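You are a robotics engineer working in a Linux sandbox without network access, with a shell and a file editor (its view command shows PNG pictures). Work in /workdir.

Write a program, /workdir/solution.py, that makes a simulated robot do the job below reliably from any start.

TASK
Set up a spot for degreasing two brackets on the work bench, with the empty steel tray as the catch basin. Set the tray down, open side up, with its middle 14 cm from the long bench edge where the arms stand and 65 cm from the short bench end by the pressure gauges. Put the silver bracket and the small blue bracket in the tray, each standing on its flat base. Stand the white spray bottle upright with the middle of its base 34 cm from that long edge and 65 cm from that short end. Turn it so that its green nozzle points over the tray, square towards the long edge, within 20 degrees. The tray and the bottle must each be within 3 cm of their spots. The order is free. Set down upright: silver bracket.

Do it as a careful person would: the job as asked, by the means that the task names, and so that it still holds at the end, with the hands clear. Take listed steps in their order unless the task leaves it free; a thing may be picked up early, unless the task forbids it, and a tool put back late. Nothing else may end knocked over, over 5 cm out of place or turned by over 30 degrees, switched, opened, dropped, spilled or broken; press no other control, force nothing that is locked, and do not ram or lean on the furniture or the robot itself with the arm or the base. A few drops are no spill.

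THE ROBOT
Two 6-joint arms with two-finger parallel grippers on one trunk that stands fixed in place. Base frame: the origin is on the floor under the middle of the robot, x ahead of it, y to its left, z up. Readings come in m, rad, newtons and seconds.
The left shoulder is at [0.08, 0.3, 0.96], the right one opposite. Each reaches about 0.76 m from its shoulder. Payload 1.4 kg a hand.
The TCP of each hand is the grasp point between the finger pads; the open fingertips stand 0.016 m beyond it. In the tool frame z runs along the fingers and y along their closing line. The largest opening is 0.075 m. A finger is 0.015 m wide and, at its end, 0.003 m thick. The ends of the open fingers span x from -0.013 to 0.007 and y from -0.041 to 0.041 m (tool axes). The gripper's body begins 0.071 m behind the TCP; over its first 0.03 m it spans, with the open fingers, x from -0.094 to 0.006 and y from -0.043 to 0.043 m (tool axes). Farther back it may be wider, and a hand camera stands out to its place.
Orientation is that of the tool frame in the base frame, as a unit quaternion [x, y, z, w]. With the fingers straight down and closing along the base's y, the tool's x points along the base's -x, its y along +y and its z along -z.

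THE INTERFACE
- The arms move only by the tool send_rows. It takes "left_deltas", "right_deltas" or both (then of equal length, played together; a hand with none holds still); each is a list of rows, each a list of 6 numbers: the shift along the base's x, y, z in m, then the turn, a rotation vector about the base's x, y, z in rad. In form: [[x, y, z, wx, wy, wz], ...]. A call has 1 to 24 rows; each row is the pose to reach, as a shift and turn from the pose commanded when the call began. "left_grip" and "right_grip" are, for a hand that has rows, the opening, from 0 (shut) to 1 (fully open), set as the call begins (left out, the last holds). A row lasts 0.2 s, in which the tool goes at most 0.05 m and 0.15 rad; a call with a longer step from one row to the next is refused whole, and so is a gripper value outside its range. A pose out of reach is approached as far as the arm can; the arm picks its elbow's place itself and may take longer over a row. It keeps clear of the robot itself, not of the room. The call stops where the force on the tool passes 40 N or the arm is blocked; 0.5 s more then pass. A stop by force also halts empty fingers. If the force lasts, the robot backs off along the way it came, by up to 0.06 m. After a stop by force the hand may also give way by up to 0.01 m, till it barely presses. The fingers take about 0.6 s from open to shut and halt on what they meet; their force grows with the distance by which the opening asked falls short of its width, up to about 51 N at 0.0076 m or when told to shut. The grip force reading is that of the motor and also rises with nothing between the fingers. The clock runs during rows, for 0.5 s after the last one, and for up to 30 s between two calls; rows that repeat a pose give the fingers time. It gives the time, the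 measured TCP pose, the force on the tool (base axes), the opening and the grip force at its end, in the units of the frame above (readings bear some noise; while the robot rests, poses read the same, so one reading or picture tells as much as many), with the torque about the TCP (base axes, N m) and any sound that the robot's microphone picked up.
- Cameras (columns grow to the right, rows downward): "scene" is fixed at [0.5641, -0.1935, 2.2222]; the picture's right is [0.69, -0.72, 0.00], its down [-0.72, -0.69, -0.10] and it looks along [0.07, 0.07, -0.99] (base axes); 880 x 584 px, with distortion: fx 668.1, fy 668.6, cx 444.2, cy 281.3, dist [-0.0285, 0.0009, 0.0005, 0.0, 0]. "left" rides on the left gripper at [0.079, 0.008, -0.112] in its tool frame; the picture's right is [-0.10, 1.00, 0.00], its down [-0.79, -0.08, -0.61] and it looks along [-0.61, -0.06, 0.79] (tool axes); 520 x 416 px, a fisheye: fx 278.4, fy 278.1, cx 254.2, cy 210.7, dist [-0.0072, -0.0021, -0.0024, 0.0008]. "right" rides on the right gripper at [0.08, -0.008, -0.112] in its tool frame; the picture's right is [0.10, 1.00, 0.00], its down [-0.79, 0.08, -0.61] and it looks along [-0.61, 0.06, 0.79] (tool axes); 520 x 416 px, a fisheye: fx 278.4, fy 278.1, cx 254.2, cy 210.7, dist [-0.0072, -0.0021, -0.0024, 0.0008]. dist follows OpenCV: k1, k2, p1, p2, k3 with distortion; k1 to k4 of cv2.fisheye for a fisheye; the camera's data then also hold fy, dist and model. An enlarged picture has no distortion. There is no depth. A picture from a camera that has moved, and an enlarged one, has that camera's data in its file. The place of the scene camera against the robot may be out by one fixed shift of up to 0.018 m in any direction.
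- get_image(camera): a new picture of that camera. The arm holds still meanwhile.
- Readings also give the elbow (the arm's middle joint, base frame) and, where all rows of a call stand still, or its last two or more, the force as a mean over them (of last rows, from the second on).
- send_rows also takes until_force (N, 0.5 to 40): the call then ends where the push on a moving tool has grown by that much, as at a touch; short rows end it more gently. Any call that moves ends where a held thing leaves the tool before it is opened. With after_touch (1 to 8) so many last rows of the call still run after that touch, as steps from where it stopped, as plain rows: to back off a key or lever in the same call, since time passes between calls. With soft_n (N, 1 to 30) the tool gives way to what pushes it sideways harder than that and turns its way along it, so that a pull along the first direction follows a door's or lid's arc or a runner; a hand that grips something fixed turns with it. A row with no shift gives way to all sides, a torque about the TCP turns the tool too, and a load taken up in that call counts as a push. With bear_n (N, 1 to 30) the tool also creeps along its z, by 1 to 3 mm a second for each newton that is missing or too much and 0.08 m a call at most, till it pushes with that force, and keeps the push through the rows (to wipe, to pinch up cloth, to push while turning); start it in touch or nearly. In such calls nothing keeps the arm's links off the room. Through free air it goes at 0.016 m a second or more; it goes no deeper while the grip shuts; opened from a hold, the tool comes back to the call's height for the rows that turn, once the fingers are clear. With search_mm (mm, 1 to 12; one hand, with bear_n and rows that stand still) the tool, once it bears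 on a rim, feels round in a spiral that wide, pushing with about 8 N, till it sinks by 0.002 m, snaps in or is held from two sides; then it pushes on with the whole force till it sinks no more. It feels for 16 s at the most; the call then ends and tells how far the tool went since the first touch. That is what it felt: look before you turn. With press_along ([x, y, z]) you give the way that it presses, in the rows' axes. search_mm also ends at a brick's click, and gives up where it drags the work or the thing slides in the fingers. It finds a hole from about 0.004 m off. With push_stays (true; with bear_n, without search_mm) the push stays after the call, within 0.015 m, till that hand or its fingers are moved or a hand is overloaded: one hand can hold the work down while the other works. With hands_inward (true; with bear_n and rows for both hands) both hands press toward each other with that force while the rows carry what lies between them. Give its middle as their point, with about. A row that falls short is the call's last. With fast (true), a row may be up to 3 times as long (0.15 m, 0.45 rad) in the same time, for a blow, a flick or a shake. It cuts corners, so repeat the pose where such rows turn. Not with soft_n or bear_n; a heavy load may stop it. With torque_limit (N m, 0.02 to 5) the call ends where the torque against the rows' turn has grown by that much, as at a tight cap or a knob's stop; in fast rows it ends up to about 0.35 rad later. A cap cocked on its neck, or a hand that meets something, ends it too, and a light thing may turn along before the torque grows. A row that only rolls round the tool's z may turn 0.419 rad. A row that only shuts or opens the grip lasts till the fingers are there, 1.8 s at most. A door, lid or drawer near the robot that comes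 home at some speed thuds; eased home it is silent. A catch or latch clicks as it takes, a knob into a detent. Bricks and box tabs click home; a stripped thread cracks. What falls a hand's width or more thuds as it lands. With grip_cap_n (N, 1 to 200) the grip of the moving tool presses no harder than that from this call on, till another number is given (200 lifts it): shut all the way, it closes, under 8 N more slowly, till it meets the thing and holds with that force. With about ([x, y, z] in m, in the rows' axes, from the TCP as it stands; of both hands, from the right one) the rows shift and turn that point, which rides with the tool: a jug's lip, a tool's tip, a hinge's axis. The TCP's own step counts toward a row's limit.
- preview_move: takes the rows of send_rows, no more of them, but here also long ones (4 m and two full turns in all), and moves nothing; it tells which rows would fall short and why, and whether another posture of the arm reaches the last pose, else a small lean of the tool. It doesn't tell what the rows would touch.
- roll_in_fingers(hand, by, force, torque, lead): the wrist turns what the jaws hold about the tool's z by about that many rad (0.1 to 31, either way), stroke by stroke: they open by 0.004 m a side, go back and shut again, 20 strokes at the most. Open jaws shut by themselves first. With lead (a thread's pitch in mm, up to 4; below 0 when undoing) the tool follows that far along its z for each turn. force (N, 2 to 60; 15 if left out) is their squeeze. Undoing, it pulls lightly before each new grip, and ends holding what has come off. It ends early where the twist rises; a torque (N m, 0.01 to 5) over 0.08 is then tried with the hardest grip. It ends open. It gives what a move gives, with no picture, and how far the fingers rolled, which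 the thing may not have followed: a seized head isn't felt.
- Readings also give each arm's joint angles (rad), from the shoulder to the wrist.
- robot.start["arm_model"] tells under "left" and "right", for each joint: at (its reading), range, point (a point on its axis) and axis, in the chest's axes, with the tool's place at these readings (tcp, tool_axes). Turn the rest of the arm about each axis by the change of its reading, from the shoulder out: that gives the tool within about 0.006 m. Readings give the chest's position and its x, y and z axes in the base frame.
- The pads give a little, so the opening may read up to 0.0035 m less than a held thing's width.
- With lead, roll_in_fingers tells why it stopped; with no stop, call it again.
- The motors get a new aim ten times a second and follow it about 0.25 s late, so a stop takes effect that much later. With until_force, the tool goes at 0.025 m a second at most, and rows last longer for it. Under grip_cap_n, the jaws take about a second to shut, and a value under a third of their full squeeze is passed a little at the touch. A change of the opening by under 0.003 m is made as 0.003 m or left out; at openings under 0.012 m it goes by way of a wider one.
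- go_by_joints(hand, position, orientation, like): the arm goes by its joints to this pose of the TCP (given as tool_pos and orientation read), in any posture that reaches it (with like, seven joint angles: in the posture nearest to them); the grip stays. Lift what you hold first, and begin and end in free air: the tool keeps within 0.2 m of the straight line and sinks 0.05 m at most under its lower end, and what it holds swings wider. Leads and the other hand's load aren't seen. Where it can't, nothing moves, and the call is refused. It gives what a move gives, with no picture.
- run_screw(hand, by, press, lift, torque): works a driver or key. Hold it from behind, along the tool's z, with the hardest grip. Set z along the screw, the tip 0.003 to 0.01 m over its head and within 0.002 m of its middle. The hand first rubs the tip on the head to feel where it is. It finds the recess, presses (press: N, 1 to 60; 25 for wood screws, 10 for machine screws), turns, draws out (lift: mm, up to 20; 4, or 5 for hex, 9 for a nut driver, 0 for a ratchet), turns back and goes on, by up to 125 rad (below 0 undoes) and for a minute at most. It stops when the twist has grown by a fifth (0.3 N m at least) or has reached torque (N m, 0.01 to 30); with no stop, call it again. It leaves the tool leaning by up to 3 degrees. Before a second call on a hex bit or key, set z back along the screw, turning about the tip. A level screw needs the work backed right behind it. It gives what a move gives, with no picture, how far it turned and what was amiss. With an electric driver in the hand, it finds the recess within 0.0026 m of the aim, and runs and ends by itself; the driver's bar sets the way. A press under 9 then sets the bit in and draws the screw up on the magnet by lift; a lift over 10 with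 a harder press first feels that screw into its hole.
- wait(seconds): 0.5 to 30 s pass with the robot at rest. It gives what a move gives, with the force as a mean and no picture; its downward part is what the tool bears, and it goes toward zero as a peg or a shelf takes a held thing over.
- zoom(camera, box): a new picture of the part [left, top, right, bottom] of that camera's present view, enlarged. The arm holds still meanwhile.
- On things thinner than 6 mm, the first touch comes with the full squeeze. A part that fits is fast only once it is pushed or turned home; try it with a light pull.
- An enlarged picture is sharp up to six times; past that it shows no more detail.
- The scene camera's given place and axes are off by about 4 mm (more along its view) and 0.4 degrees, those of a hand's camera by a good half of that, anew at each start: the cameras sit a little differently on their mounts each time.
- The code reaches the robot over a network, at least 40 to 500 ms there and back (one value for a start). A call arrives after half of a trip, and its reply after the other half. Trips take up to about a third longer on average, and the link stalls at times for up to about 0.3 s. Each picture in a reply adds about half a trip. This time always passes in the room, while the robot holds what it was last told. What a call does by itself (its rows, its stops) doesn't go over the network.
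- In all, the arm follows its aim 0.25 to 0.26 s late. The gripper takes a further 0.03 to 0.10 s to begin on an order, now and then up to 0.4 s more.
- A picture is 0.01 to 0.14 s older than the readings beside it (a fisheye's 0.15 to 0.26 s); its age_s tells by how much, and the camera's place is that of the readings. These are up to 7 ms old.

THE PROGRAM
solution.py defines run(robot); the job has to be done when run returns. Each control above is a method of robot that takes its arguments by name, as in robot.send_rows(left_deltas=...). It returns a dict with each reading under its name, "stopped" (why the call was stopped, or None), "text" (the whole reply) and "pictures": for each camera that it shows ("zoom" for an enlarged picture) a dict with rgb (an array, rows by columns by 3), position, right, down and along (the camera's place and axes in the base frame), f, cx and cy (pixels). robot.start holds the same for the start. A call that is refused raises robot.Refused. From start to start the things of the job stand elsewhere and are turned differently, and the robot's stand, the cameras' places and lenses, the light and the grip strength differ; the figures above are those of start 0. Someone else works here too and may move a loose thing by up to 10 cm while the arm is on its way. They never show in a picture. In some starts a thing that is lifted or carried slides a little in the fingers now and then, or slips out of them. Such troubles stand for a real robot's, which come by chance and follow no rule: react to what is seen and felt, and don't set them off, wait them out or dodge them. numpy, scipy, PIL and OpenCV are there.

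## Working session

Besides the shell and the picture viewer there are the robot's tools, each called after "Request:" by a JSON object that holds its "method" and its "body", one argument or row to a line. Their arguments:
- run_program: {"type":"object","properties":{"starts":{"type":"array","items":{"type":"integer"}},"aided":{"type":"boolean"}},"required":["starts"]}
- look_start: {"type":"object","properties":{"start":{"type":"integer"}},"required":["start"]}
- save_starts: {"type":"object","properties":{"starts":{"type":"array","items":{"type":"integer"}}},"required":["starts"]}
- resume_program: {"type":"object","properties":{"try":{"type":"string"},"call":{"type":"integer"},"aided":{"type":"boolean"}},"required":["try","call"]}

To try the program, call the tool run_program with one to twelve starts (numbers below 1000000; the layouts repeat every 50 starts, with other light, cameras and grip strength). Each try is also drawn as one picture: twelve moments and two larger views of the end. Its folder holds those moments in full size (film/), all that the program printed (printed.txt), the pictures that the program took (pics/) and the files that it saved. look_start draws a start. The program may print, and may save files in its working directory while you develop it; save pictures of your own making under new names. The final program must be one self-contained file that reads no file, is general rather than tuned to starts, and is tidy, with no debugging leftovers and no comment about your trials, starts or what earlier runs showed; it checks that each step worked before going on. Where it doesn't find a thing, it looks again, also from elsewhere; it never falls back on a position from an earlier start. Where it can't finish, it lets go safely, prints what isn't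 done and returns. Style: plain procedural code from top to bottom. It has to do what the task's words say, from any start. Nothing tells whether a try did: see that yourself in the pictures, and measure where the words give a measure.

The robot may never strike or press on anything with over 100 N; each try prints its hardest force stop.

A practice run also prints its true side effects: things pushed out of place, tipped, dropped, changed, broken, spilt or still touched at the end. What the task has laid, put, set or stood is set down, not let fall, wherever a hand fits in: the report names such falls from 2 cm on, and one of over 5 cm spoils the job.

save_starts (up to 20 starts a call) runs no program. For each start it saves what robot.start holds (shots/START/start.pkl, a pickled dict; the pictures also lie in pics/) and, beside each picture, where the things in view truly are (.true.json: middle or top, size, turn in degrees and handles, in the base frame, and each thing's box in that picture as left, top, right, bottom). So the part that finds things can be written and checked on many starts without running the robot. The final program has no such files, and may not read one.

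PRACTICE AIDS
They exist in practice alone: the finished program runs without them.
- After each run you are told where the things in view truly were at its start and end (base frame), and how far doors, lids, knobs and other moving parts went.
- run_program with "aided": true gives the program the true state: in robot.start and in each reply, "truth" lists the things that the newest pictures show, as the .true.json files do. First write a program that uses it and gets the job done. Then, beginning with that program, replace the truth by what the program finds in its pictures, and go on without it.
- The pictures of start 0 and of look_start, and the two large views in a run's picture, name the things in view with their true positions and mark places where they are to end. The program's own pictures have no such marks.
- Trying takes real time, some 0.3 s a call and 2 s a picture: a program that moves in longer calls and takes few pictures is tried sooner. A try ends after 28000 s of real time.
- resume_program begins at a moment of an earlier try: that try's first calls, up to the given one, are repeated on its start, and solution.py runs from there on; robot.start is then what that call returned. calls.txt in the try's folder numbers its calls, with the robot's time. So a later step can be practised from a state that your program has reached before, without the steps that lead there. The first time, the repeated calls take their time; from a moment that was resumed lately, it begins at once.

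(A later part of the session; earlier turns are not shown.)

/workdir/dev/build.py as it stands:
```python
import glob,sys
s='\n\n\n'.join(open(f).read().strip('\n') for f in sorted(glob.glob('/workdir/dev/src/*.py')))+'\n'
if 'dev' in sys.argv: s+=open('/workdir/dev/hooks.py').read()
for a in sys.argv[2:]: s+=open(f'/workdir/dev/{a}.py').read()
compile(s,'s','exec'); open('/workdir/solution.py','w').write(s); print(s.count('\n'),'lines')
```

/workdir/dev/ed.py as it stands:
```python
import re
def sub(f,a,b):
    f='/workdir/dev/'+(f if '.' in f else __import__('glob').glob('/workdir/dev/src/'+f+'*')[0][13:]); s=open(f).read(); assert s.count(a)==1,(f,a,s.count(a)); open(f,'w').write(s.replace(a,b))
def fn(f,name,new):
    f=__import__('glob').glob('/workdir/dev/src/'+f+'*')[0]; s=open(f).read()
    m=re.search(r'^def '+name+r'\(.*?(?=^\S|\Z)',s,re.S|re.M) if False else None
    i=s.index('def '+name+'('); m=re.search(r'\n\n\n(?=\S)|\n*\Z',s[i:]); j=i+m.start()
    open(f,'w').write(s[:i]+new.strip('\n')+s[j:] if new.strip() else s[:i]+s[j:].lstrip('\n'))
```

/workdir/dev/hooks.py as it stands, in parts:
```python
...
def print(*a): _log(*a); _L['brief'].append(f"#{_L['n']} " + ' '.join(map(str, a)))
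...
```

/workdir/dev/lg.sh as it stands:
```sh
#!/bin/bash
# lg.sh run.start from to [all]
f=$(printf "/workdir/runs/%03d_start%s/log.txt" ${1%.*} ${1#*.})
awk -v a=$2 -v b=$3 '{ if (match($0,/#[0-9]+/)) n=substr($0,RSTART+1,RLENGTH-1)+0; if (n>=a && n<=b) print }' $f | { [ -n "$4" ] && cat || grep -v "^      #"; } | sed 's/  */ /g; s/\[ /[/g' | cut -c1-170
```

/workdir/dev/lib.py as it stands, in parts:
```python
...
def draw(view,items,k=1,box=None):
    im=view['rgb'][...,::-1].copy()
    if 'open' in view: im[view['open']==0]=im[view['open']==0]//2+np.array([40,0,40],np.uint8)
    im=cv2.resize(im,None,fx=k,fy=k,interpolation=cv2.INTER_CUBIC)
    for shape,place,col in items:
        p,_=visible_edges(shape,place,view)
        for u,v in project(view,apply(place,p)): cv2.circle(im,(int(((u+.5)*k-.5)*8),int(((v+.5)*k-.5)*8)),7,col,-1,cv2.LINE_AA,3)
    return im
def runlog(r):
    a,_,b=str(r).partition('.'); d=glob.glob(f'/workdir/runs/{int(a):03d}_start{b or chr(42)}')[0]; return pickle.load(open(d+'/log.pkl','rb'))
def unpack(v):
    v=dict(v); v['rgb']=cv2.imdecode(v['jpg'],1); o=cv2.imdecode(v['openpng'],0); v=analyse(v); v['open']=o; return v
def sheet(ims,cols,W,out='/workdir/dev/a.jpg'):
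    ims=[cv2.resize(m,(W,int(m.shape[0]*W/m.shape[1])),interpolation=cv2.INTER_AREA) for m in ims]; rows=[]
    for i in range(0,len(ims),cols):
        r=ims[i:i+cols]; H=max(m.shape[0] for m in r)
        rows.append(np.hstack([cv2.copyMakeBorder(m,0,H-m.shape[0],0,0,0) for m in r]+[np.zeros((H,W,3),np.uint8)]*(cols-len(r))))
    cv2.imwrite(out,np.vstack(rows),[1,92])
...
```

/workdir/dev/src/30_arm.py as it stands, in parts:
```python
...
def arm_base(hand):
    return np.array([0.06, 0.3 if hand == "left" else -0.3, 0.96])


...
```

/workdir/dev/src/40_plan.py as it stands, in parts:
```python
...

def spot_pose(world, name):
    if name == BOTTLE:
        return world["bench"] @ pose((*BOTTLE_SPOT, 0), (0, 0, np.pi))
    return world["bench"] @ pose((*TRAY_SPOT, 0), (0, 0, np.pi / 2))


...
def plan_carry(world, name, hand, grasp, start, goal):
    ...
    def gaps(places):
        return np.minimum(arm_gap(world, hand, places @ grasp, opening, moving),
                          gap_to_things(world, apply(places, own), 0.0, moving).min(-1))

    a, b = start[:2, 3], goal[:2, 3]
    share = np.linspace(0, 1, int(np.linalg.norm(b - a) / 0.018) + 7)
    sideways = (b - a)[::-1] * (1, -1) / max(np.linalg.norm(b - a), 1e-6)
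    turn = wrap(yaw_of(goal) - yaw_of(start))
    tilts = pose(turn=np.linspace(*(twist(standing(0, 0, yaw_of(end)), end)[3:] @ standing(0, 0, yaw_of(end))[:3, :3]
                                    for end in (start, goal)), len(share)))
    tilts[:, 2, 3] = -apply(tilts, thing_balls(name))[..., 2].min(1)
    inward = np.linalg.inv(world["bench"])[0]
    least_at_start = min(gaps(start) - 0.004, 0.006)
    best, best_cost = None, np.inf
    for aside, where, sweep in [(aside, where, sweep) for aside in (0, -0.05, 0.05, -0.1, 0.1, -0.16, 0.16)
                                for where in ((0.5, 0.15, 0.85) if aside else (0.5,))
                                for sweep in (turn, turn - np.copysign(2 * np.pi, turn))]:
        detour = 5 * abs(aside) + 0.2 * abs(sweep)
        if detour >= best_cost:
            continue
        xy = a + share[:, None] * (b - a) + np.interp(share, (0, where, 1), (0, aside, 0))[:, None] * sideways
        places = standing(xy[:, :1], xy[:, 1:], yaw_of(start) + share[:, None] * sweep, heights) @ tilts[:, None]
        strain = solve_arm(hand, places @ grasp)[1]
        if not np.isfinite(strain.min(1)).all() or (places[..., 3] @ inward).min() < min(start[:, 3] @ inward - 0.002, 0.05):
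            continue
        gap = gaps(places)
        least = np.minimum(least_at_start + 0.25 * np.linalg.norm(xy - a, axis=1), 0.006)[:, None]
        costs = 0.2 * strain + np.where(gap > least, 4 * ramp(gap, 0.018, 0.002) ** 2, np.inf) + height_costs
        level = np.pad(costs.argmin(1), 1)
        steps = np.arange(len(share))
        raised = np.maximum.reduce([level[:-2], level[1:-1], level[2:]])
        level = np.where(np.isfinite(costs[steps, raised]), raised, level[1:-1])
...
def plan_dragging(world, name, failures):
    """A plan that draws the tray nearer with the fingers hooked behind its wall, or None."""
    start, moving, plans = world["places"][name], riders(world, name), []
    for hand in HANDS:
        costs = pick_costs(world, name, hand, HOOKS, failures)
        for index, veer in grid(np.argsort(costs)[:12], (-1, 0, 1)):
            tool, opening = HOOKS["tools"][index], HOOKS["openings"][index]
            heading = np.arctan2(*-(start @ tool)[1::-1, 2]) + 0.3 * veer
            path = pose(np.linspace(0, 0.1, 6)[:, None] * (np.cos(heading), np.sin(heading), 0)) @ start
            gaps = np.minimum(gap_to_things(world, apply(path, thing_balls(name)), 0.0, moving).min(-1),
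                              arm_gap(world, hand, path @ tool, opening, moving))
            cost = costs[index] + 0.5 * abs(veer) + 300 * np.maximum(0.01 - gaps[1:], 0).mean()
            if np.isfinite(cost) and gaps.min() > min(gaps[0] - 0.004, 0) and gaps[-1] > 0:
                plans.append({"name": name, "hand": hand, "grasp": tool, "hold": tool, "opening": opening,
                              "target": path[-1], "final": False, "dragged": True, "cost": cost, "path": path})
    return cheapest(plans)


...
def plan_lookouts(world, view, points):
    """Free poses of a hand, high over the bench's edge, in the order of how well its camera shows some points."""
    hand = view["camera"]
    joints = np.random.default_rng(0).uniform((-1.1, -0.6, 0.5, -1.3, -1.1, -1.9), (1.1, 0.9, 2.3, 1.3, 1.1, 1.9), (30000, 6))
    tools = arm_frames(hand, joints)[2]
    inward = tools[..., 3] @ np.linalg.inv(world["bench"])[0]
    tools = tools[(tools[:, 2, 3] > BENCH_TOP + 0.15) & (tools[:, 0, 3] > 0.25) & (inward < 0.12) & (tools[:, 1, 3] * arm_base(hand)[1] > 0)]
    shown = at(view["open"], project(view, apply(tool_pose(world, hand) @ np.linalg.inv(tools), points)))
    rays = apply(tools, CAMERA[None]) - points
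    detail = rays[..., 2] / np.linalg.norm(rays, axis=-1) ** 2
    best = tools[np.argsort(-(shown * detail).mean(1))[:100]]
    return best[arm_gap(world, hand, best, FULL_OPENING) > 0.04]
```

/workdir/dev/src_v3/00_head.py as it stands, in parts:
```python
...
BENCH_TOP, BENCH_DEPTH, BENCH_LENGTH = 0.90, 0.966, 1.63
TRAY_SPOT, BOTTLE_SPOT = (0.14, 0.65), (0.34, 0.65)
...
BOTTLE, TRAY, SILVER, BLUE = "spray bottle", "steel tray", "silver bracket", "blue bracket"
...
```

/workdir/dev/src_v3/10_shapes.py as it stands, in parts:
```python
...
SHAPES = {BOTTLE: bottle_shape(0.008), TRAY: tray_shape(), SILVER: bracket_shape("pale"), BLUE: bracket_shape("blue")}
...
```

```bash
cd /workdir/dev; python - <<'E'
from ed import *
sub('40','''            if np.isfinite(cost) and gaps.min() > min(gaps[0] - 0.004, 0) and gaps[-1] > 0:
''','''            free = gaps.min() > min(gaps[0] - 0.004, 0) and gaps[-1] > -0.002
            if np.isfinite(cost) and free and from_edge(world, path[-1]) > TRAY_SPOT[0]:
''')
sub('40','''def spot_pose(world, name):''','''def from_edge(world, places):
    """How far places lie from the bench's long edge."""
    return places[..., 3] @ np.linalg.inv(world["bench"])[0]


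def spot_pose(world, name):''')
sub('40','''    inward = np.linalg.inv(world["bench"])[0]
''','')
sub('40','''(places[..., 3] @ inward).min() < min(start[:, 3] @ inward - 0.002, 0.05)''','''from_edge(world, places).min() < min(from_edge(world, start) - 0.002, 0.05)''')
sub('40','''    inward = tools[..., 3] @ np.linalg.inv(world["bench"])[0]
    tools = tools[(tools[:, 2, 3] > BENCH_TOP + 0.15) & (tools[:, 0, 3] > 0.25) & (inward < 0.12) & (tools[:, 1, 3] * arm_base(hand)[1] > 0)]
''','''    x, y, z = tools[:, :3, 3].T
    tools = tools[(x > 0.25) & (y * arm_base(hand)[1] > 0) & (z > BENCH_TOP + 0.15) & (from_edge(world, tools) < 0.12)]
''')
E
python build.py dev
```

```text
1771 lines
```

Request:
{"method": "resume_program", "body": {
  "try": "024_start58",
  "call": 104,
  "aided": true
}}

```text
start 58: the program ran to its end; ended at 501 s after 194 calls; force stops 0; side effects: none; picture: runs/027_start58/film.png
truly, at the start (base frame, m): steel parts tray middle [0.739, 0.359, 0.911], turned -90.0 degrees; work bench front top [0.46, 0.07, 0.9], turned -90.0 degrees; plain bracket middle [0.481, 0.365, 0.919], turned -18.0 degrees; parts tray top [0.739, 0.359, 0.903], turned -90.0 degrees; small blue bracket middle [0.55, 0.278, 0.919], turned -91.0 degrees; spray bottle middle [0.435, 0.131, 1.035], turned 50.0 degrees; work bench top [0.85, -0.28, 0.9], turned -90.0 degrees; spray bottle trigger middle [0.412, 0.103, 1.125], turned to -0.0 degrees (shut 0.0, open 20.0); sponge middle [0.64, -0.55, 0.916]; hose offcut middle [0.561, 0.63, 0.905], turned -90.0 degrees
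truly, at the end (base frame, m): steel parts tray middle [0.471, -0.1, 0.911], turned -90.0 degrees; work bench front top [0.46, 0.07, 0.9], turned -90.0 degrees; plain bracket middle [0.468, -0.147, 0.923], turned -31.0 degrees; parts tray top [0.471, -0.1, 0.903], turned -90.0 degrees; small blue bracket middle [0.466, -0.054, 0.923], turned -2.0 degrees; spray bottle middle [0.668, -0.099, 1.035], turned 2.0 degrees; work bench top [0.85, -0.28, 0.9], turned -90.0 degrees; hose offcut middle [0.561, 0.63, 0.905], turned -90.0 degrees
truly, parts that move: spray bottle trigger turns from 0 (shut) to 20 (open) degrees: -0 at the start, -0 to -0 on the way, -0 at the end; lift platen slides from 0 (shut) to 100 (open) mm: 100 at the start, 100 to 100 on the way, 100 at the end; air start button slides from 0 (shut) to 3 (open) mm: -0 at the start, -0 to -0 on the way, -0 at the end; air vent button slides from 0 (shut) to 3 (open) mm: -0 at the start, -0 to -0 on the way, -0 at the end; pusher slides from 0 (shut) to 112 (open) mm: 0 at the start, 0 to 0 on the way, 0 at the end; lift lever turns from -25 (shut) to 25 (open) degrees: 25 at the start, 25 to 25 on the way, 25 at the end; clamp jaw slides from 0 (shut) to 58 (open) mm: 0 at the start, 0 to 0 on the way, 0 at the end
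#16 LOOKOUT left | #21 spot [-0.  5.] | #21 steel  l DRAG c4 p0 h0 | #28 The steel tray wasn't set down as planned: the hand camera doesn't show it where it was. | #41 LOOKOUT left | #47 steel  l DRAG c4 p0 h0 | #68 steel  l FIN c5 p50 h42 | #108 silver l FIN c1 p45 h42 | #153 blue b l FIN c1 p35 h42 | #194 The job is done. | #194 OK T1 B1 2deg
```

```bash
cd /workdir/dev; ./lg.sh 27.58 20 70 all | grep -v "zoom \(spray\|blue\|silver\)"; python - <<'E'
from lib import *
L=runlog('27.58'); fs=[f for f in L['fits'] if f['kind']=='hand'][:4]
sheet([draw(unpack(f['view']),[(SHAPES[TRAY],f['place'],(0,0,255)),(SHAPES[TRAY],f['guess'],(255,0,0))],1.5) for f in fs],2,700)
E
```

```text
 #20 t208.5 l n13 d[-84. 136. -15.] -> [343. 395. 1093.] F[1.1, -0.4, -1.0] w0.0749 
 #21 t212.0 l n13 d[-95. 19. 6.] -> [247. 414. 1101.] F[0.6, -1.5, -3.8] w0.0749 
spot [-0. 5.]
steel l DRAG c4 p0 h0
PLAN to [0.685 0.33 ] 92 0.9s
 home_in #21
 #22 t215.7 l n10 d[212. 29. -6.] -> [455. 441. 1094.] F[-6.1, 0.0, -2.9] w0.0165 
 #23 t218.8 l n11 d[216. -108. -99.] -> [670. 336. 998.] F[-6.0, 0.3, -0.5] w0.0165 
 fit10 #24 hand steel q0.66 at [0.8 0.336 0.894] d[15 3 -6] tilt[-0.7 -0.2] err [-2 1 -6] 2deg 2.5s
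 fit11 #25 zoom steel q0.44 at [0.785 0.319 0.9 ] d[0 -14 0] tilt[0. -0.] err [-17 -16 0] -0deg 0.8s
 let_go #25
 #26 t225.0 l n5 d[-43. -1. 56.] -> [636. 334. 1050.] F[5.7, 0.1, 1.5] w0.0165 
 #27 t227.8 l n10 d[-201. 101. 53.] -> [433. 434. 1107.] F[-0.1, -0.5, -1.2] w0.0165 
 #28 t230.8 l n11 d[-185. -21. -9.] -> [247. 416. 1101.] F[2.3, -0.7, 1.7] w0.0165 
 placed err [-117 -5 0] 1deg
The steel tray wasn't set down as planned: the hand camera doesn't show it where it was.
 survey #28
 fit13 #31 zoom steel q0.44 at [0.789 0.32 0.9 ] d[4 -13 0] tilt[-0. -0.] err [-13 -15 0] -0deg 0.6s
 fit14 #32 zoom steel q0.34 at [0.828 0.262 0.9 ] d[8 -27 0] tilt[0. 0.] err [26 -73 0] -70deg 0.7s
 fit15 #33 zoom steel q0.37 at [0.827 0.262 0.9 ] d[6 0 0] tilt[0. 0.] err [25 -73 0] -70deg 0.7s
 fit16 #34 zoom steel q0.33 at [0.833 0.228 0.9 ] d[4 -3 0] tilt[-0. -0.] err [31 -107 0] -36deg 0.6s
 view_of #36
 #38 t245.9 l n13 d[93. -20. -2.] -> [337. 394. 1098.] F[-1.3, 1.6, -2.1] w0.0746 
 #39 t249.3 l n13 d[87. -135. 14.] -> [423. 258. 1111.] F[1.3, 0.2, 2.7] w0.0746 
 #40 t250.9 l n4 d[0. 0. 0.] -> [423. 258. 1110.] F[0.5, 0.8, 1.5] w0.0746 
LOOKOUT left
 fit19 #42 zoom steel q0.61 at [0.785 0.333 0.9 ] d[0 0 0] tilt[-0. 0.] err [-17 -2 0] 0deg 0.6s
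 fit20 #43 zoom steel q0.60 at [0.784 0.333 0.9 ] d[8 -13 0] tilt[0. 0.] err [-18 -2 0] 1deg 0.5s
 fit21 #44 zoom steel q0.59 at [0.785 0.334 0.9 ] d[-22 -6 0] tilt[-0. 0.] err [-17 -1 0] 1deg 0.4s
 fit22 #45 zoom steel q0.42 at [0.786 0.266 0.9 ] d[0 -4 0] tilt[-0. -0.] err [-16 -69 0] -3deg 0.4s
 #46 t258.9 l n13 d[-83. 136. -13.] -> [343. 394. 1094.] F[1.0, -1.0, -3.4] w0.0746 
 #47 t262.4 l n13 d[-95. 19. 5.] -> [247. 415. 1100.] F[1.3, -2.4, -1.3] w0.0746 
steel l DRAG c4 p0 h0
PLAN to [0.685 0.331] 91 0.6s
 home_in #47
 #48 t266.4 l n13 d[425. -87. -103.] -> [666. 328. 999.] F[-6.4, -0.7, -1.4] w0.0162 
 fit23 #49 hand steel q0.67 at [0.798 0.327 0.901] d[14 -6 1] tilt[-0.9 2.8] err [-4 -8 1] -1deg 10.8s
 calibrate #49
 misread [0. 0.6 -0.3 -0.7 -1.6 -1.3] bench [0.325 -0.744]
 #50 t279.1 l n3 d[19. 0. -8.] -> [687. 322. 992.] F[-10.1, -1.7, -1.8] w0.0162 
 #51 t280.5 l n3 d[30. 6. -26.] -> [720. 330. 970.] F[-13.2, -2.2, -1.9] w0.0162 
 fit24 #52 hand steel q0.63 at [0.795 0.34 0.902] d[1 4 1] tilt[-0.5 0.7] err [-7 5 2] 0deg 0.2s
 calibrate #52
 misread [0.1 0.7 -0.3 -0.8 -1.8 -1.5] bench [0.326 -0.743]
 #53 t282.5 l n2 d[2. 1. -5.] -> [721. 330. 964.] F[-7.7, -0.5, -1.2] w0.0162 
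 #54 t284.1 l n4 d[28. 1. -22.] -> [749. 333. 945.] F[-5.5, -1.2, -1.4] w0.0162 
 #55 t285.3 l n2 d[1. -2. -2.] -> [749. 333. 944.] F[-3.9, -0.9, 0.9] w0.0162 
 drag #55
 #56 t287.3 l n6 d[-33. -0. -39.] -> [738. 334. 933.] F[8.9, 0.8, 3.2] w0.0158 
 TRUE #56 steel parts tray [0.791, 0.333, 0.911] yaw-89.0 tilt0 foot0.9 moved [-11. -2. 0.] 0.0
 #57 t288.9 l n4 d[-35. -1. 2.] -> [704. 332. 933.] F[9.3, 0.4, 2.4] w0.0158 
 TRUE #57 steel parts tray [0.757, 0.329, 0.911] yaw-89.0 tilt0 foot0.9 moved [-34. -4. 0.] 0.0
 #58 t290.3 l n3 d[-23. -1. 1.] -> [680. 330. 933.] F[7.7, -0.2, 2.8] w0.0158 
 TRUE #58 steel parts tray [0.734, 0.329, 0.911] yaw-89.0 tilt0 foot0.9 moved [-23. 0. 0.] 0.0
 #59 t291.8 l n3 d[-23. -1. 1.] -> [657. 330. 933.] F[10.5, 1.7, 1.5] w0.0158 
 TRUE #59 steel parts tray [0.711, 0.329, 0.911] yaw-88.0 tilt0 foot0.9 moved [-23. 0. 0.] 1.0
 #60 t293.8 l n6 d[21. -0. 46.] -> [657. 329. 937.] F[0.6, 0.2, -1.5] w0.0162 
 fit25 #61 zoom steel q0.30 at [0.826 0.325 0.9 ] d[33 -14 0] tilt[0. -0.] err [116 -4 0] -0deg 0.7s
 let_go #61
 #62 t296.8 l n5 d[-45. -2. 55.] -> [618. 327. 1000.] F[5.4, 0.5, -0.6] w0.0162 
 #63 t300.5 l n14 d[-364. 81. 98.] -> [254. 407. 1101.] F[-1.3, 0.5, -1.4] w0.0162 
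 placed err [-17 7 0] -1deg
 survey #63
 fit27 #66 zoom steel q0.76 at [0.705 0.33 0.9 ] d[2 -8 0] tilt[-0. 0.] err [-5 1 0] -0deg 0.5s
steel l FIN c5 p50 h42
PLAN to [0.467 -0.093] 90 2.2s
 home_in #68
 #69 t312.7 l n12 d[370. 22. -126.] -> [618. 431. 976.] F[-5.9, -1.5, -2.1] w0.036 
 fit30 #70 hand steel q0.64 at [0.7 0.334 0.896] d[-5 4 -4] tilt[-0.2 -1. ] err [-10 5 -4] -1deg 0.5s
 calibrate #70
 misread [0.2 0.7 -0.2 -1. -1.7 -1.2] bench [0.324 -0.743]
```

View /workdir/dev/a.jpg

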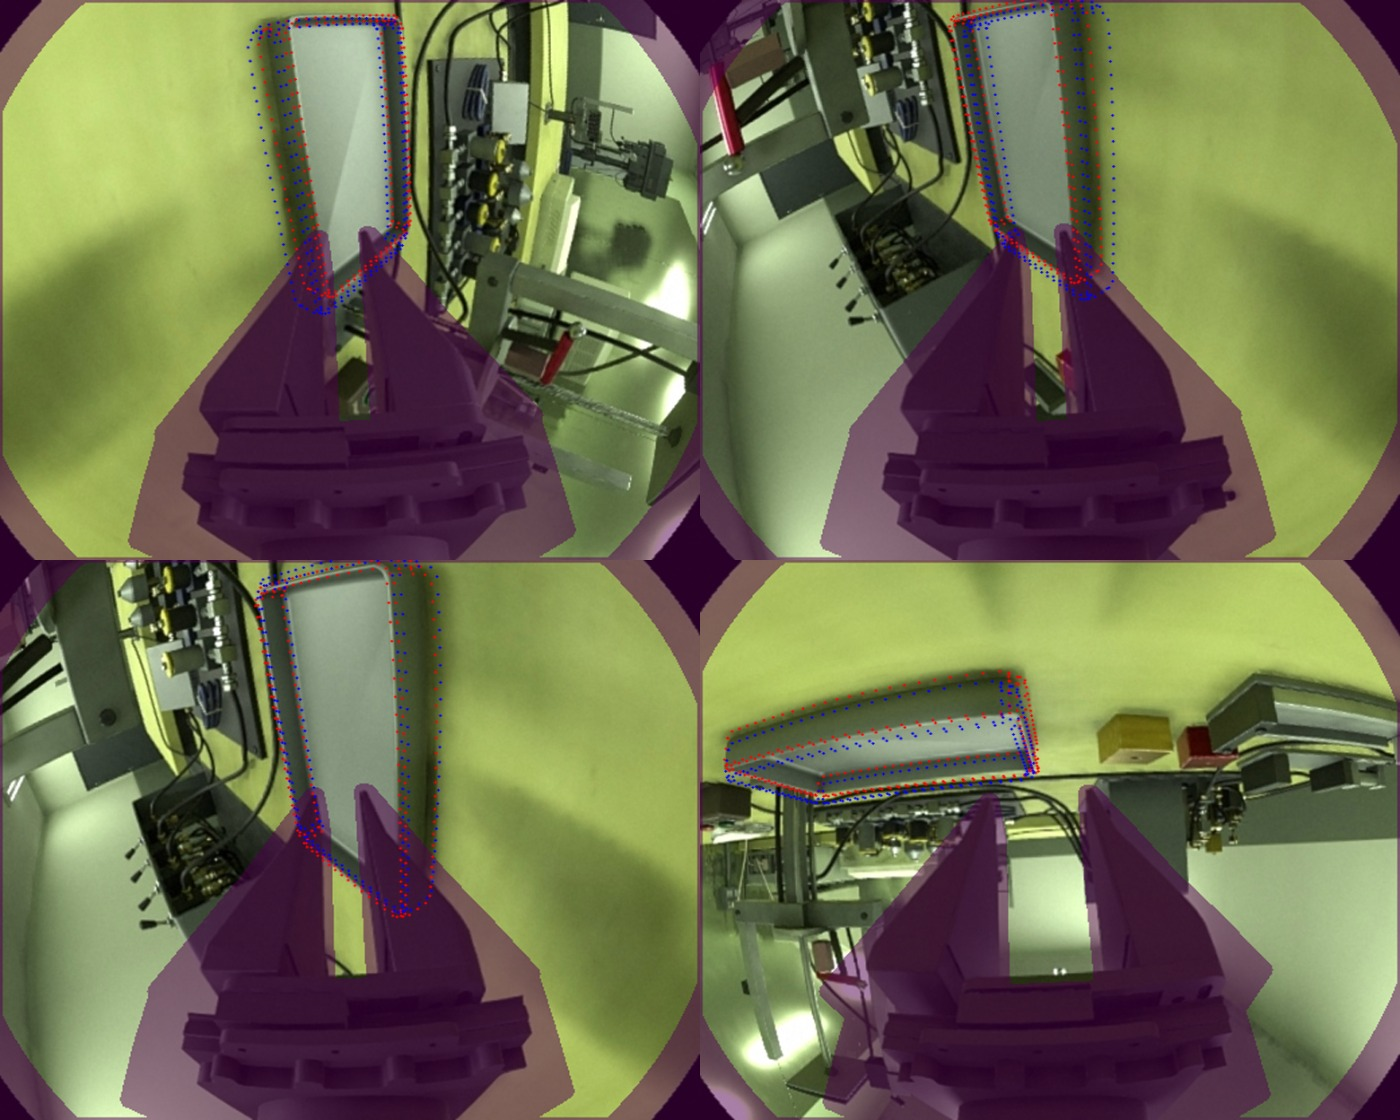

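```bash
cd /workdir/dev; cp -r src src_v4; cat t_fuzz.py; cat t_plan2.py; nproc
```

```text
from lib import *
import os,traceback
from collections import Counter
def desc(p,w):
    return f"{p['name'][:3]}{p['hand'][0].upper()}{'' if p['final'] else '~'}{p['cost']:.0f}" + (f"^{(p['path'][:,2,3].max()-.9)*1000:.0f}" if p['path'][:,2,3].max()>.95 else '') + ('DRAG' if p['dragged'] else '')
D={}
for d in sorted(glob.glob('/workdir/runs/0*_start*')):
    if 14<=int(os.path.basename(d)[:3])<23 and os.path.exists(d+'/log.pkl') and int(os.path.basename(d)[:3])!=15: D[int(d.split('start')[-1])%50]=d
def setup(seed):
    rng=np.random.default_rng(seed); i=rng.choice(sorted(D)); L=pickle.load(open(D[i]+'/log.pkl','rb')); w=world_of(L,0); w['clutter']=map_clutter(w['scene'],w['bench']); return rng,i,w,rng.choice(4,p=[.2,.4,.2,.2])
def sim(seed,stop=False):
    rng,i,w,which=setup(seed); target=[BOTTLE,TRAY,SILVER,BLUE][which]; o=[]; undone=[BOTTLE,TRAY,SILVER,BLUE]; moves=Counter(); done=False
    for k in range(14):
        p=plan_next(dict(w,moves=moves),undone,[]) or plan_next(tolerant(dict(w,moves=moves)),undone,[])
        if p is None:
            o.append('NONE')
            break
        if p['name']==target and not done:
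            done=True
            for _ in range(50):
                a=rng.uniform(0,6.28); r=rng.uniform(.04,.1); q=pose((r*np.cos(a),r*np.sin(a),0))@w['places'][target]@pose(turn=(0,0,rng.normal()*.15))
                pts=apply(q,thing_balls(target))
                if gap_to_things(w,pts,0.0,(target,)).min()>.01 and apply(np.linalg.inv(w['bench']),pts)[:,0].min()>0.01: break
            else: continue
            w['places'][target]=q; o.append(f'[{q[0,3]:.2f},{q[1,3]:.2f}]'); continue
        o.append(desc(p,w)); w['places'][p['name']]=p['target']; moves[p['name']]+=1
        if p['final']: undone.remove(p['name'])
        if not undone: break
    else: o.append('LOOP')
    return i,o,w,undone,moves
if __name__=='__main__':
  for seed in range(int(sys.argv[1]),int(sys.argv[2])):
    try: i,o,*_=sim(seed); print(seed,i,' '.join(o),flush=True)
    except Exception: print(seed,'EXC',traceback.format_exc(),flush=True)
from lib import *
import os
from collections import Counter
def desc(p,w):
    return f"{p['name'][:3]}{p['hand'][0].upper()}{'' if p['final'] else '~'}{p['cost']:.0f}" + (f"^{(p['path'][:,2,3].max()-.9)*1000:.0f}" if p['path'][:,2,3].max()>.95 else '') + ('DRAG' if p['dragged'] else '')
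D={}
for d in sorted(glob.glob('/workdir/runs/0*_start*')):
    if 23>int(os.path.basename(d)[:3])>=14 and os.path.exists(d+'/log.pkl') and int(os.path.basename(d)[:3])!=15: D[int(d.split('start')[-1])%50]=d
for i in sorted(D)[int(sys.argv[1])::2]:
    L=pickle.load(open(D[i]+'/log.pkl','rb'))
    if not L['surveys']: continue
    w=world_of(L,0); w['clutter']=map_clutter(w['scene'],w['bench']); o=[]; undone=[BOTTLE,TRAY,SILVER,BLUE]; moves=Counter()
    for k in range(12):
        p=plan_next(dict(w,moves=moves),undone,[]) or plan_next(tolerant(dict(w,moves=moves)),undone,[])
        if p is None: o.append('NONE'); break
        o.append(desc(p,w)); w['places'][p['name']]=p['target']; moves[p['name']]+=1
        if p['final']: undone.remove(p['name'])
        if not undone: break
    print(i,' '.join(o),flush=True)
2
```

```bash
cd /workdir/dev; export OMP_NUM_THREADS=1 OPENBLAS_NUM_THREADS=1; (timeout 560 python t_plan2.py 0 > p0.txt 2>&1 &) ; timeout 560 python t_plan2.py 1 > p1.txt 2>&1; sleep 20; sort -n p0.txt p1.txt
```

```text
1 sprR0 silL~9 bluL~9 steL3 bluL3 silL~6 silR3
2 sprR0 steL3 bluR2 silL2
3 sprR0 steL2 bluR2 silL1
4 sprR0 steL5 bluR2 silL4
6 sprR0 steL2 bluL3 silL~6 silR3
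7 sprR2 steL~11 steR2 bluR8 silL~9 silR1
8 sprR0 bluL~10 steL7 silL1 bluL1
9 sprR0 steL10 silL~7 silR1 bluL~6 bluR1
10 sprR2 steL~12 steR5 silL~6 silR1 bluL~9 bluR1
11 sprR0 steL9 silR1 bluR5
12 sprR0 steL4 silL4 bluL~8 bluR2
13 sprR0 steL5 bluR1 silL4
14 sprR0 steL~11 steR2 silL~6 silR1 bluL~6 bluR1
15 sprR0 steL3 bluL1 silL1
16 sprR0 steL2 silR1 bluL2
17 sprR2 steL~11 steR2 silL~8 silR1 bluL~8 bluR1
18 sprR0 bluL~8 steL~9 steR3 bluR2 silL~6 silR1
19 sprR0 silR~6 bluL~7 steL4 silR1 bluL2
20 sprR0 bluR~6 steR5 bluR1 silL~6 silR2
21 sprR0 steL8 bluR1 silL~9 silR1
22 sprR0 steL3 silR1 bluL2
23 sprR3 steL~11 steR2 bluL~6 bluR1 silL~9 silR1
24 sprR0 steR6 silR2 bluR6
25 sprR0 bluL~8 steL6 bluL3 silL~6 silR2
26 sprR0 bluR~6 steR4 bluR1 silR2
27 sprR0 silR~6 bluL~7 steL3 silR1 bluL2
28 sprR0 silL~12 silR~5 steL~10 steR2 silR1 bluL~6 bluR1
29 sprR0 steL3 bluR2 silL2
30 sprR0 steL7 silR2 bluL2
31 sprR0 silR~6 steL~13 steR3 silR1 bluR1
32 sprR0 steL3 bluR1 silL2
33 sprR0 bluL~12 steL~9 steR2 bluR2 silL5
34 sprR2 bluR~6 steR7 bluR1 silR4
35 sprR0 steL6 bluR1 silR2
36 sprR3 steL~10 steR2 bluL~6 bluR1 silL~6 silR1
37 sprR0 steL9 bluR1 silL~6 silR1
38 sprR0 bluR~5 steL~10 steR2 bluR1 silL~6 silR1
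39 sprR0 steL~8 steR1 bluR3 silL5
```

```bash
cd /workdir/dev; export OMP_NUM_THREADS=1 OPENBLAS_NUM_THREADS=1; (timeout 1500 python t_fuzz.py 0 95 > f0.txt 2>&1 &) ; timeout 1500 python t_fuzz.py 95 190 > f1.txt 2>&1; sleep 30; cat f0.txt f1.txt | wc -l; cat f0.txt f1.txt | grep "NONE\|EXC\|LOOP\|DRAG"
```

```text
Still running in the background as job /tmp/bash_jobs.1000/5cf5a3d0eb4c (pid 7272).
```

```bash
cat /tmp/bash_jobs.1000/5cf5a3d0eb4c/stdout
```

```text
190
116 10 sprR2 steL~12 steR5 silL~6 silR1 [0.78,0.06] NONE
178 23 [0.78,0.06] silL~16 silR~6 bluL~11 bluR~7 steL~10 steR2 silR1 bluR1 NONE
```

```bash
cd /workdir/dev; awk 'length>120 {c++} END {print c}' src/*.py; awk 'length>125 {print FILENAME":"FNR": "length}' src/*.py | wc -l; python - <<'E'
import ast,glob,re,collections
s='\n'.join(open(f).read() for f in sorted(glob.glob('src/*.py')))
t=ast.parse(s)
names=collections.Counter(n.id for n in ast.walk(t) if isinstance(n,ast.Name) and isinstance(n.ctx,ast.Load))
for n in t.body:
    if isinstance(n,ast.FunctionDef):
        if not names[n.name]: print('unused fn',n.name)
        loads={x.id for x in ast.walk(n) if isinstance(x,ast.Name) and isinstance(x.ctx,ast.Load)}
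        for x in ast.walk(n):
            if isinstance(x,ast.Name) and isinstance(x.ctx,ast.Store) and x.id not in loads and x.id!='_': print('unused local',n.name,x.id)
            if isinstance(x,ast.arg) and x.arg not in loads: print('unused arg',n.name,x.arg)
    elif isinstance(n,ast.Assign):
        for x in ast.walk(n):
            if isinstance(x,ast.Name) and isinstance(x.ctx,ast.Store) and not names[x.id]: print('unused const',x.id)
    elif isinstance(n,(ast.Import,ast.ImportFrom)):
        for a in n.names:
            if not names[a.asname or a.name]: print('unused import',a.name)
E
which black yapf autopep8 ruff; awk 'length>120 {print FILENAME":"FNR": "$0}' src/*.py | cut -c5- | head -100
```

```text
46
31
unused fn run
10_shapes.py:55:     shape["holes"] = [vector((-0.026, 0.026), 0, 0.008)[:, None] + oval(radius, radius, 0, 2, 8) for radius in (0.001, 0.0055)]
10_shapes.py:63:     side = np.vstack([block((-0.031, -0.021, 0.021, 0.031), (0.014,), (0.004,)), block((-0.01, 0.01), (0.014,), (0.012, 0.026))])
10_shapes.py:66:     return dict(bracket_shape(colour), probes=[(side, colour, 1.0), (around, colour, -0.8)], holes=holes, period=2 * np.pi)
10_shapes.py:137:         rings = [block((back, 0.007), (side * opening / 2, side * (opening / 2 + thick)), (z,)) for z, back, thick in sections]
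20_vision.py:24:     return (np.clip(pixels[..., 1] + 0.5, 0, rows - 1).astype(int), np.clip(pixels[..., 0] + 0.5, 0, columns - 1).astype(int))
20_vision.py:54:         view["open"] &= cv2.circle(np.zeros_like(view["open"]), (int(view["cx"]), int(view["cy"])), int(1.02 * view["f"]), 1, -1)
20_vision.py:146:             weight = 0.15 * trust / (1 + ((error - slope @ step) / (0.5 + 0.25 * reach)) ** 2) / (0.5 + 0.1 * reach) ** 2
20_vision.py:217:     spots = apply(bench, grid(np.arange(0, 0.4 if name in BRACKETS else 0.56, step), np.arange(0.1, BENCH_LENGTH - 0.05, step), (0,)))
20_vision.py:264:         support = [(np.sum(abs(offsets - offset) < 0.005) * cell, offset) for offset in first + np.arange(-0.02, 0.03, 0.002)]
20_vision.py:268:     (edge_length, edge), (end_length, end), (far_length, far_end) = (border(yaw + turn) for turn in (0, np.pi / 2, -np.pi / 2))
20_vision.py:279:     seen_at = moved(rough, view["position"], fit_edges(shape, rough, view, view["position"], slack, (12, 10, 8, 6, 4, 3, 2, 2)))
20_vision.py:290:     bulky = cv2.morphologyEx(np.pad(taken, 20, "edge").astype(np.uint8), cv2.MORPH_OPEN, np.ones((15, 15)))[20:-20, 20:-20]
20_vision.py:293:     gradients = [weight * clear * np.clip(cv2.Sobel(light, cv2.CV_32F, dx, 1 - dx), -0.4, 0.4) for dx, weight in ((0, 0.25), (1, 1))]
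30_arm.py:49:     return joints, np.where((spare_turn.min(-1) > 0.05) & (spare_reach > 0.003) & (abs(joints[..., 4]) < 1.35), strain, np.inf)
30_arm.py:55:     for z, back, thick in ((0.014, -0.013, 0.003), (0.004, -0.018, 0.006), (-0.008, -0.024, 0.011), (-0.022, -0.032, 0.016),
30_arm.py:101:         near = (np.hypot(local[..., 0], local[..., 1]) < SHAPES[name]["radius"] + 0.1) & (local[..., 2] < SHAPES[name]["height"] + 0.1)
30_arm.py:133:         other = from_above(view, (view[colour] * view["open"]).astype(np.float32), bench, (BENCH_DEPTH, BENCH_LENGTH), CLUTTER_CELL) > 0.3
30_arm.py:135:         other = cv2.morphologyEx(np.pad(other, CLUTTER_BORDER).astype(np.uint8), cv2.MORPH_OPEN, np.ones((2, 2)), anchor=(0, 0))
40_plan.py:32:         walls = [((along, side * 0.0598), 0.0, 0.3 + 20 * abs(along)) for side in (-1, 1) for along in (-0.06, -0.03, 0, 0.03, 0.06)]
40_plan.py:36:             for flip, pitch, opening in grid((0, np.pi), np.radians((-24, -12, 0, 12, 24, 35, 44, 50, 54, 57)), (0.036, 0.024)):
40_plan.py:37:                 tool = pinch(spot, np.interp(pitch, (0.87, 1.0), (0.007, 0.011)), leaning(heading + flip, pitch), opening)
40_plan.py:46:             cost = 0.8 * (pitch - 0.2) ** 2 + 5 * abs(skew) + 12 * abs(lean) + 4 * (abs(skew) > 0.5) + 4 * (abs(lean) > 0.35)
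40_plan.py:56:         tool = pose((0, 0.011, 0.024)) @ leaning(-side * np.pi / 2, side * (np.pi / 2 - slant)) @ pose((0.004, 0, -0.006))
40_plan.py:64:     """Places for the fingertips just over the inside of one of the tray's long walls. Rolled, the hand reaches farther."""
40_plan.py:67:         for pitch, roll in np.radians(((44, 0), (52, 0), (52, -90), (52, 90), (57, -90), (57, 90), (62, -90), (62, 90))):
40_plan.py:70:             hooks.append((tool, tool, 0.016, 10 * abs(along) + 2 * abs(skew) + 8 * (pitch - 0.7) + 0.5 * abs(roll), False))
40_plan.py:164:     x, y, turn = grid(np.arange(SHAPES[name]["radius"] * 0.7 + 0.03, 0.3, 0.04), np.arange(0.35, 1.52, 0.04), np.arange(12) * np.pi / 6).T
40_plan.py:170:             places = places[apart(places, spot_pose(world, other)) > SHAPES[name]["radius"] + SHAPES[other]["radius"] + 0.02]
40_plan.py:178:     plain = np.flatnonzero(grasps["upright"] & (grasps["costs"] < grasps["costs"].min() + (0.5 if name in BRACKETS else 1.6)))
40_plan.py:225:         if not np.isfinite(strain.min(1)).all() or from_edge(world, places).min() < min(from_edge(world, start) - 0.002, 0.05):
40_plan.py:286:         cost = reach_cost(name, hand, picks) + np.array([ending[yaws == yaw].min(0) for yaw in range(yaws.max() + 1)])[yaws]
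40_plan.py:298:             or plan_transfer(world, name, (places @ ON_SIDE, 0.3 * costs + tipping_costs(world, name, places)), False, failures))
40_plan.py:409:         via += spread * random.normal(size=(count, 6)) * (0.4, 0.7, 0.7, 0.7, 0.4, 0.3) - spread * np.array([0, 0.5, 0, 0, 0, 0])
40_plan.py:410:         via = np.clip(via, np.maximum(JOINT_LOW + 0.1, (-9, -1.1, 0.3, -9, -1.2, -9)), np.minimum(JOINT_HIGH - 0.1, (9, 9, 9, 9, 1.2, 9)))[:, None]
40_plan.py:417:         costs = np.where(lacking < 0.02, 100 * lacking + travel[:, -1] + 0.1 * abs(np.diff(joints, axis=1)).sum((1, 2)), np.inf)
40_plan.py:428:     joints = np.random.default_rng(0).uniform((-1.1, -0.6, 0.5, -1.3, -1.1, -1.9), (1.1, 0.9, 2.3, 1.3, 1.1, 1.9), (30000, 6))
50_move.py:55:     return pose(vector(*(np.interp(times, marks, poses[:, axis, 3]) for axis in range(3))), Slerp(marks, turns)(times).as_rotvec())
50_move.py:110:         if np.linalg.norm(tool[:3, 3] - PARK[hand][:3, 3]) < 0.03 or not go_to(world, hand, PARK[hand], grip_width(world, hand)):
60_look.py:56:     place, quality = search_near(shape, zoom_in(world, world["scene"], name, known), known, known[:3, 3], on_bench(0.25))
60_look.py:85:         if any(apart(guess, other) < 0.015 for other in guesses[:index]) or not at(view["open"], project(view, guess[:3, 3])) + (index == 0):
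70_job.py:37:         if seen is None or (stage == 0 and apart(seen, world["places"][name]) > 0.015 and not plan["repeated"] and not still_there(world, name)):
70_job.py:99:     if (tray is None or apart(tray, world["places"][TRAY]) > 0.012) and not plan["repeated"] and not still_there(world, TRAY):
70_job.py:127:     """Carry the held thing to its target and set it down; in trouble, take it back. Returns what went wrong, or None."""
70_job.py:155:             if stalls >= (2 if height < goal[2, 3] + 0.007 else 4) or follow(world, hand, [pose((0, 0, height - 0.005 - goal[2, 3])) @ goal], SLOW):
70_job.py:215:         plan.update(offset=np.linalg.inv(goal_anchor(world, name)) @ plan["target"], repeated=name == last_failed, shut=False)
70_job.py:216:         trouble = home_in(world, plan) or (drag(world, plan) if plan["dragged"] else grip(world, plan) or carry(world, plan))which: no black in (/usr/local/sbin:/usr/local/bin:/usr/sbin:/usr/bin:/sbin:/bin)
which: no yapf in (/usr/local/sbin:/usr/local/bin:/usr/sbin:/usr/bin:/sbin:/bin)
which: no autopep8 in (/usr/local/sbin:/usr/local/bin:/usr/sbin:/usr/bin:/sbin:/bin)
which: no ruff in (/usr/local/sbin:/usr/local/bin:/usr/sbin:/usr/bin:/sbin:/bin)
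```

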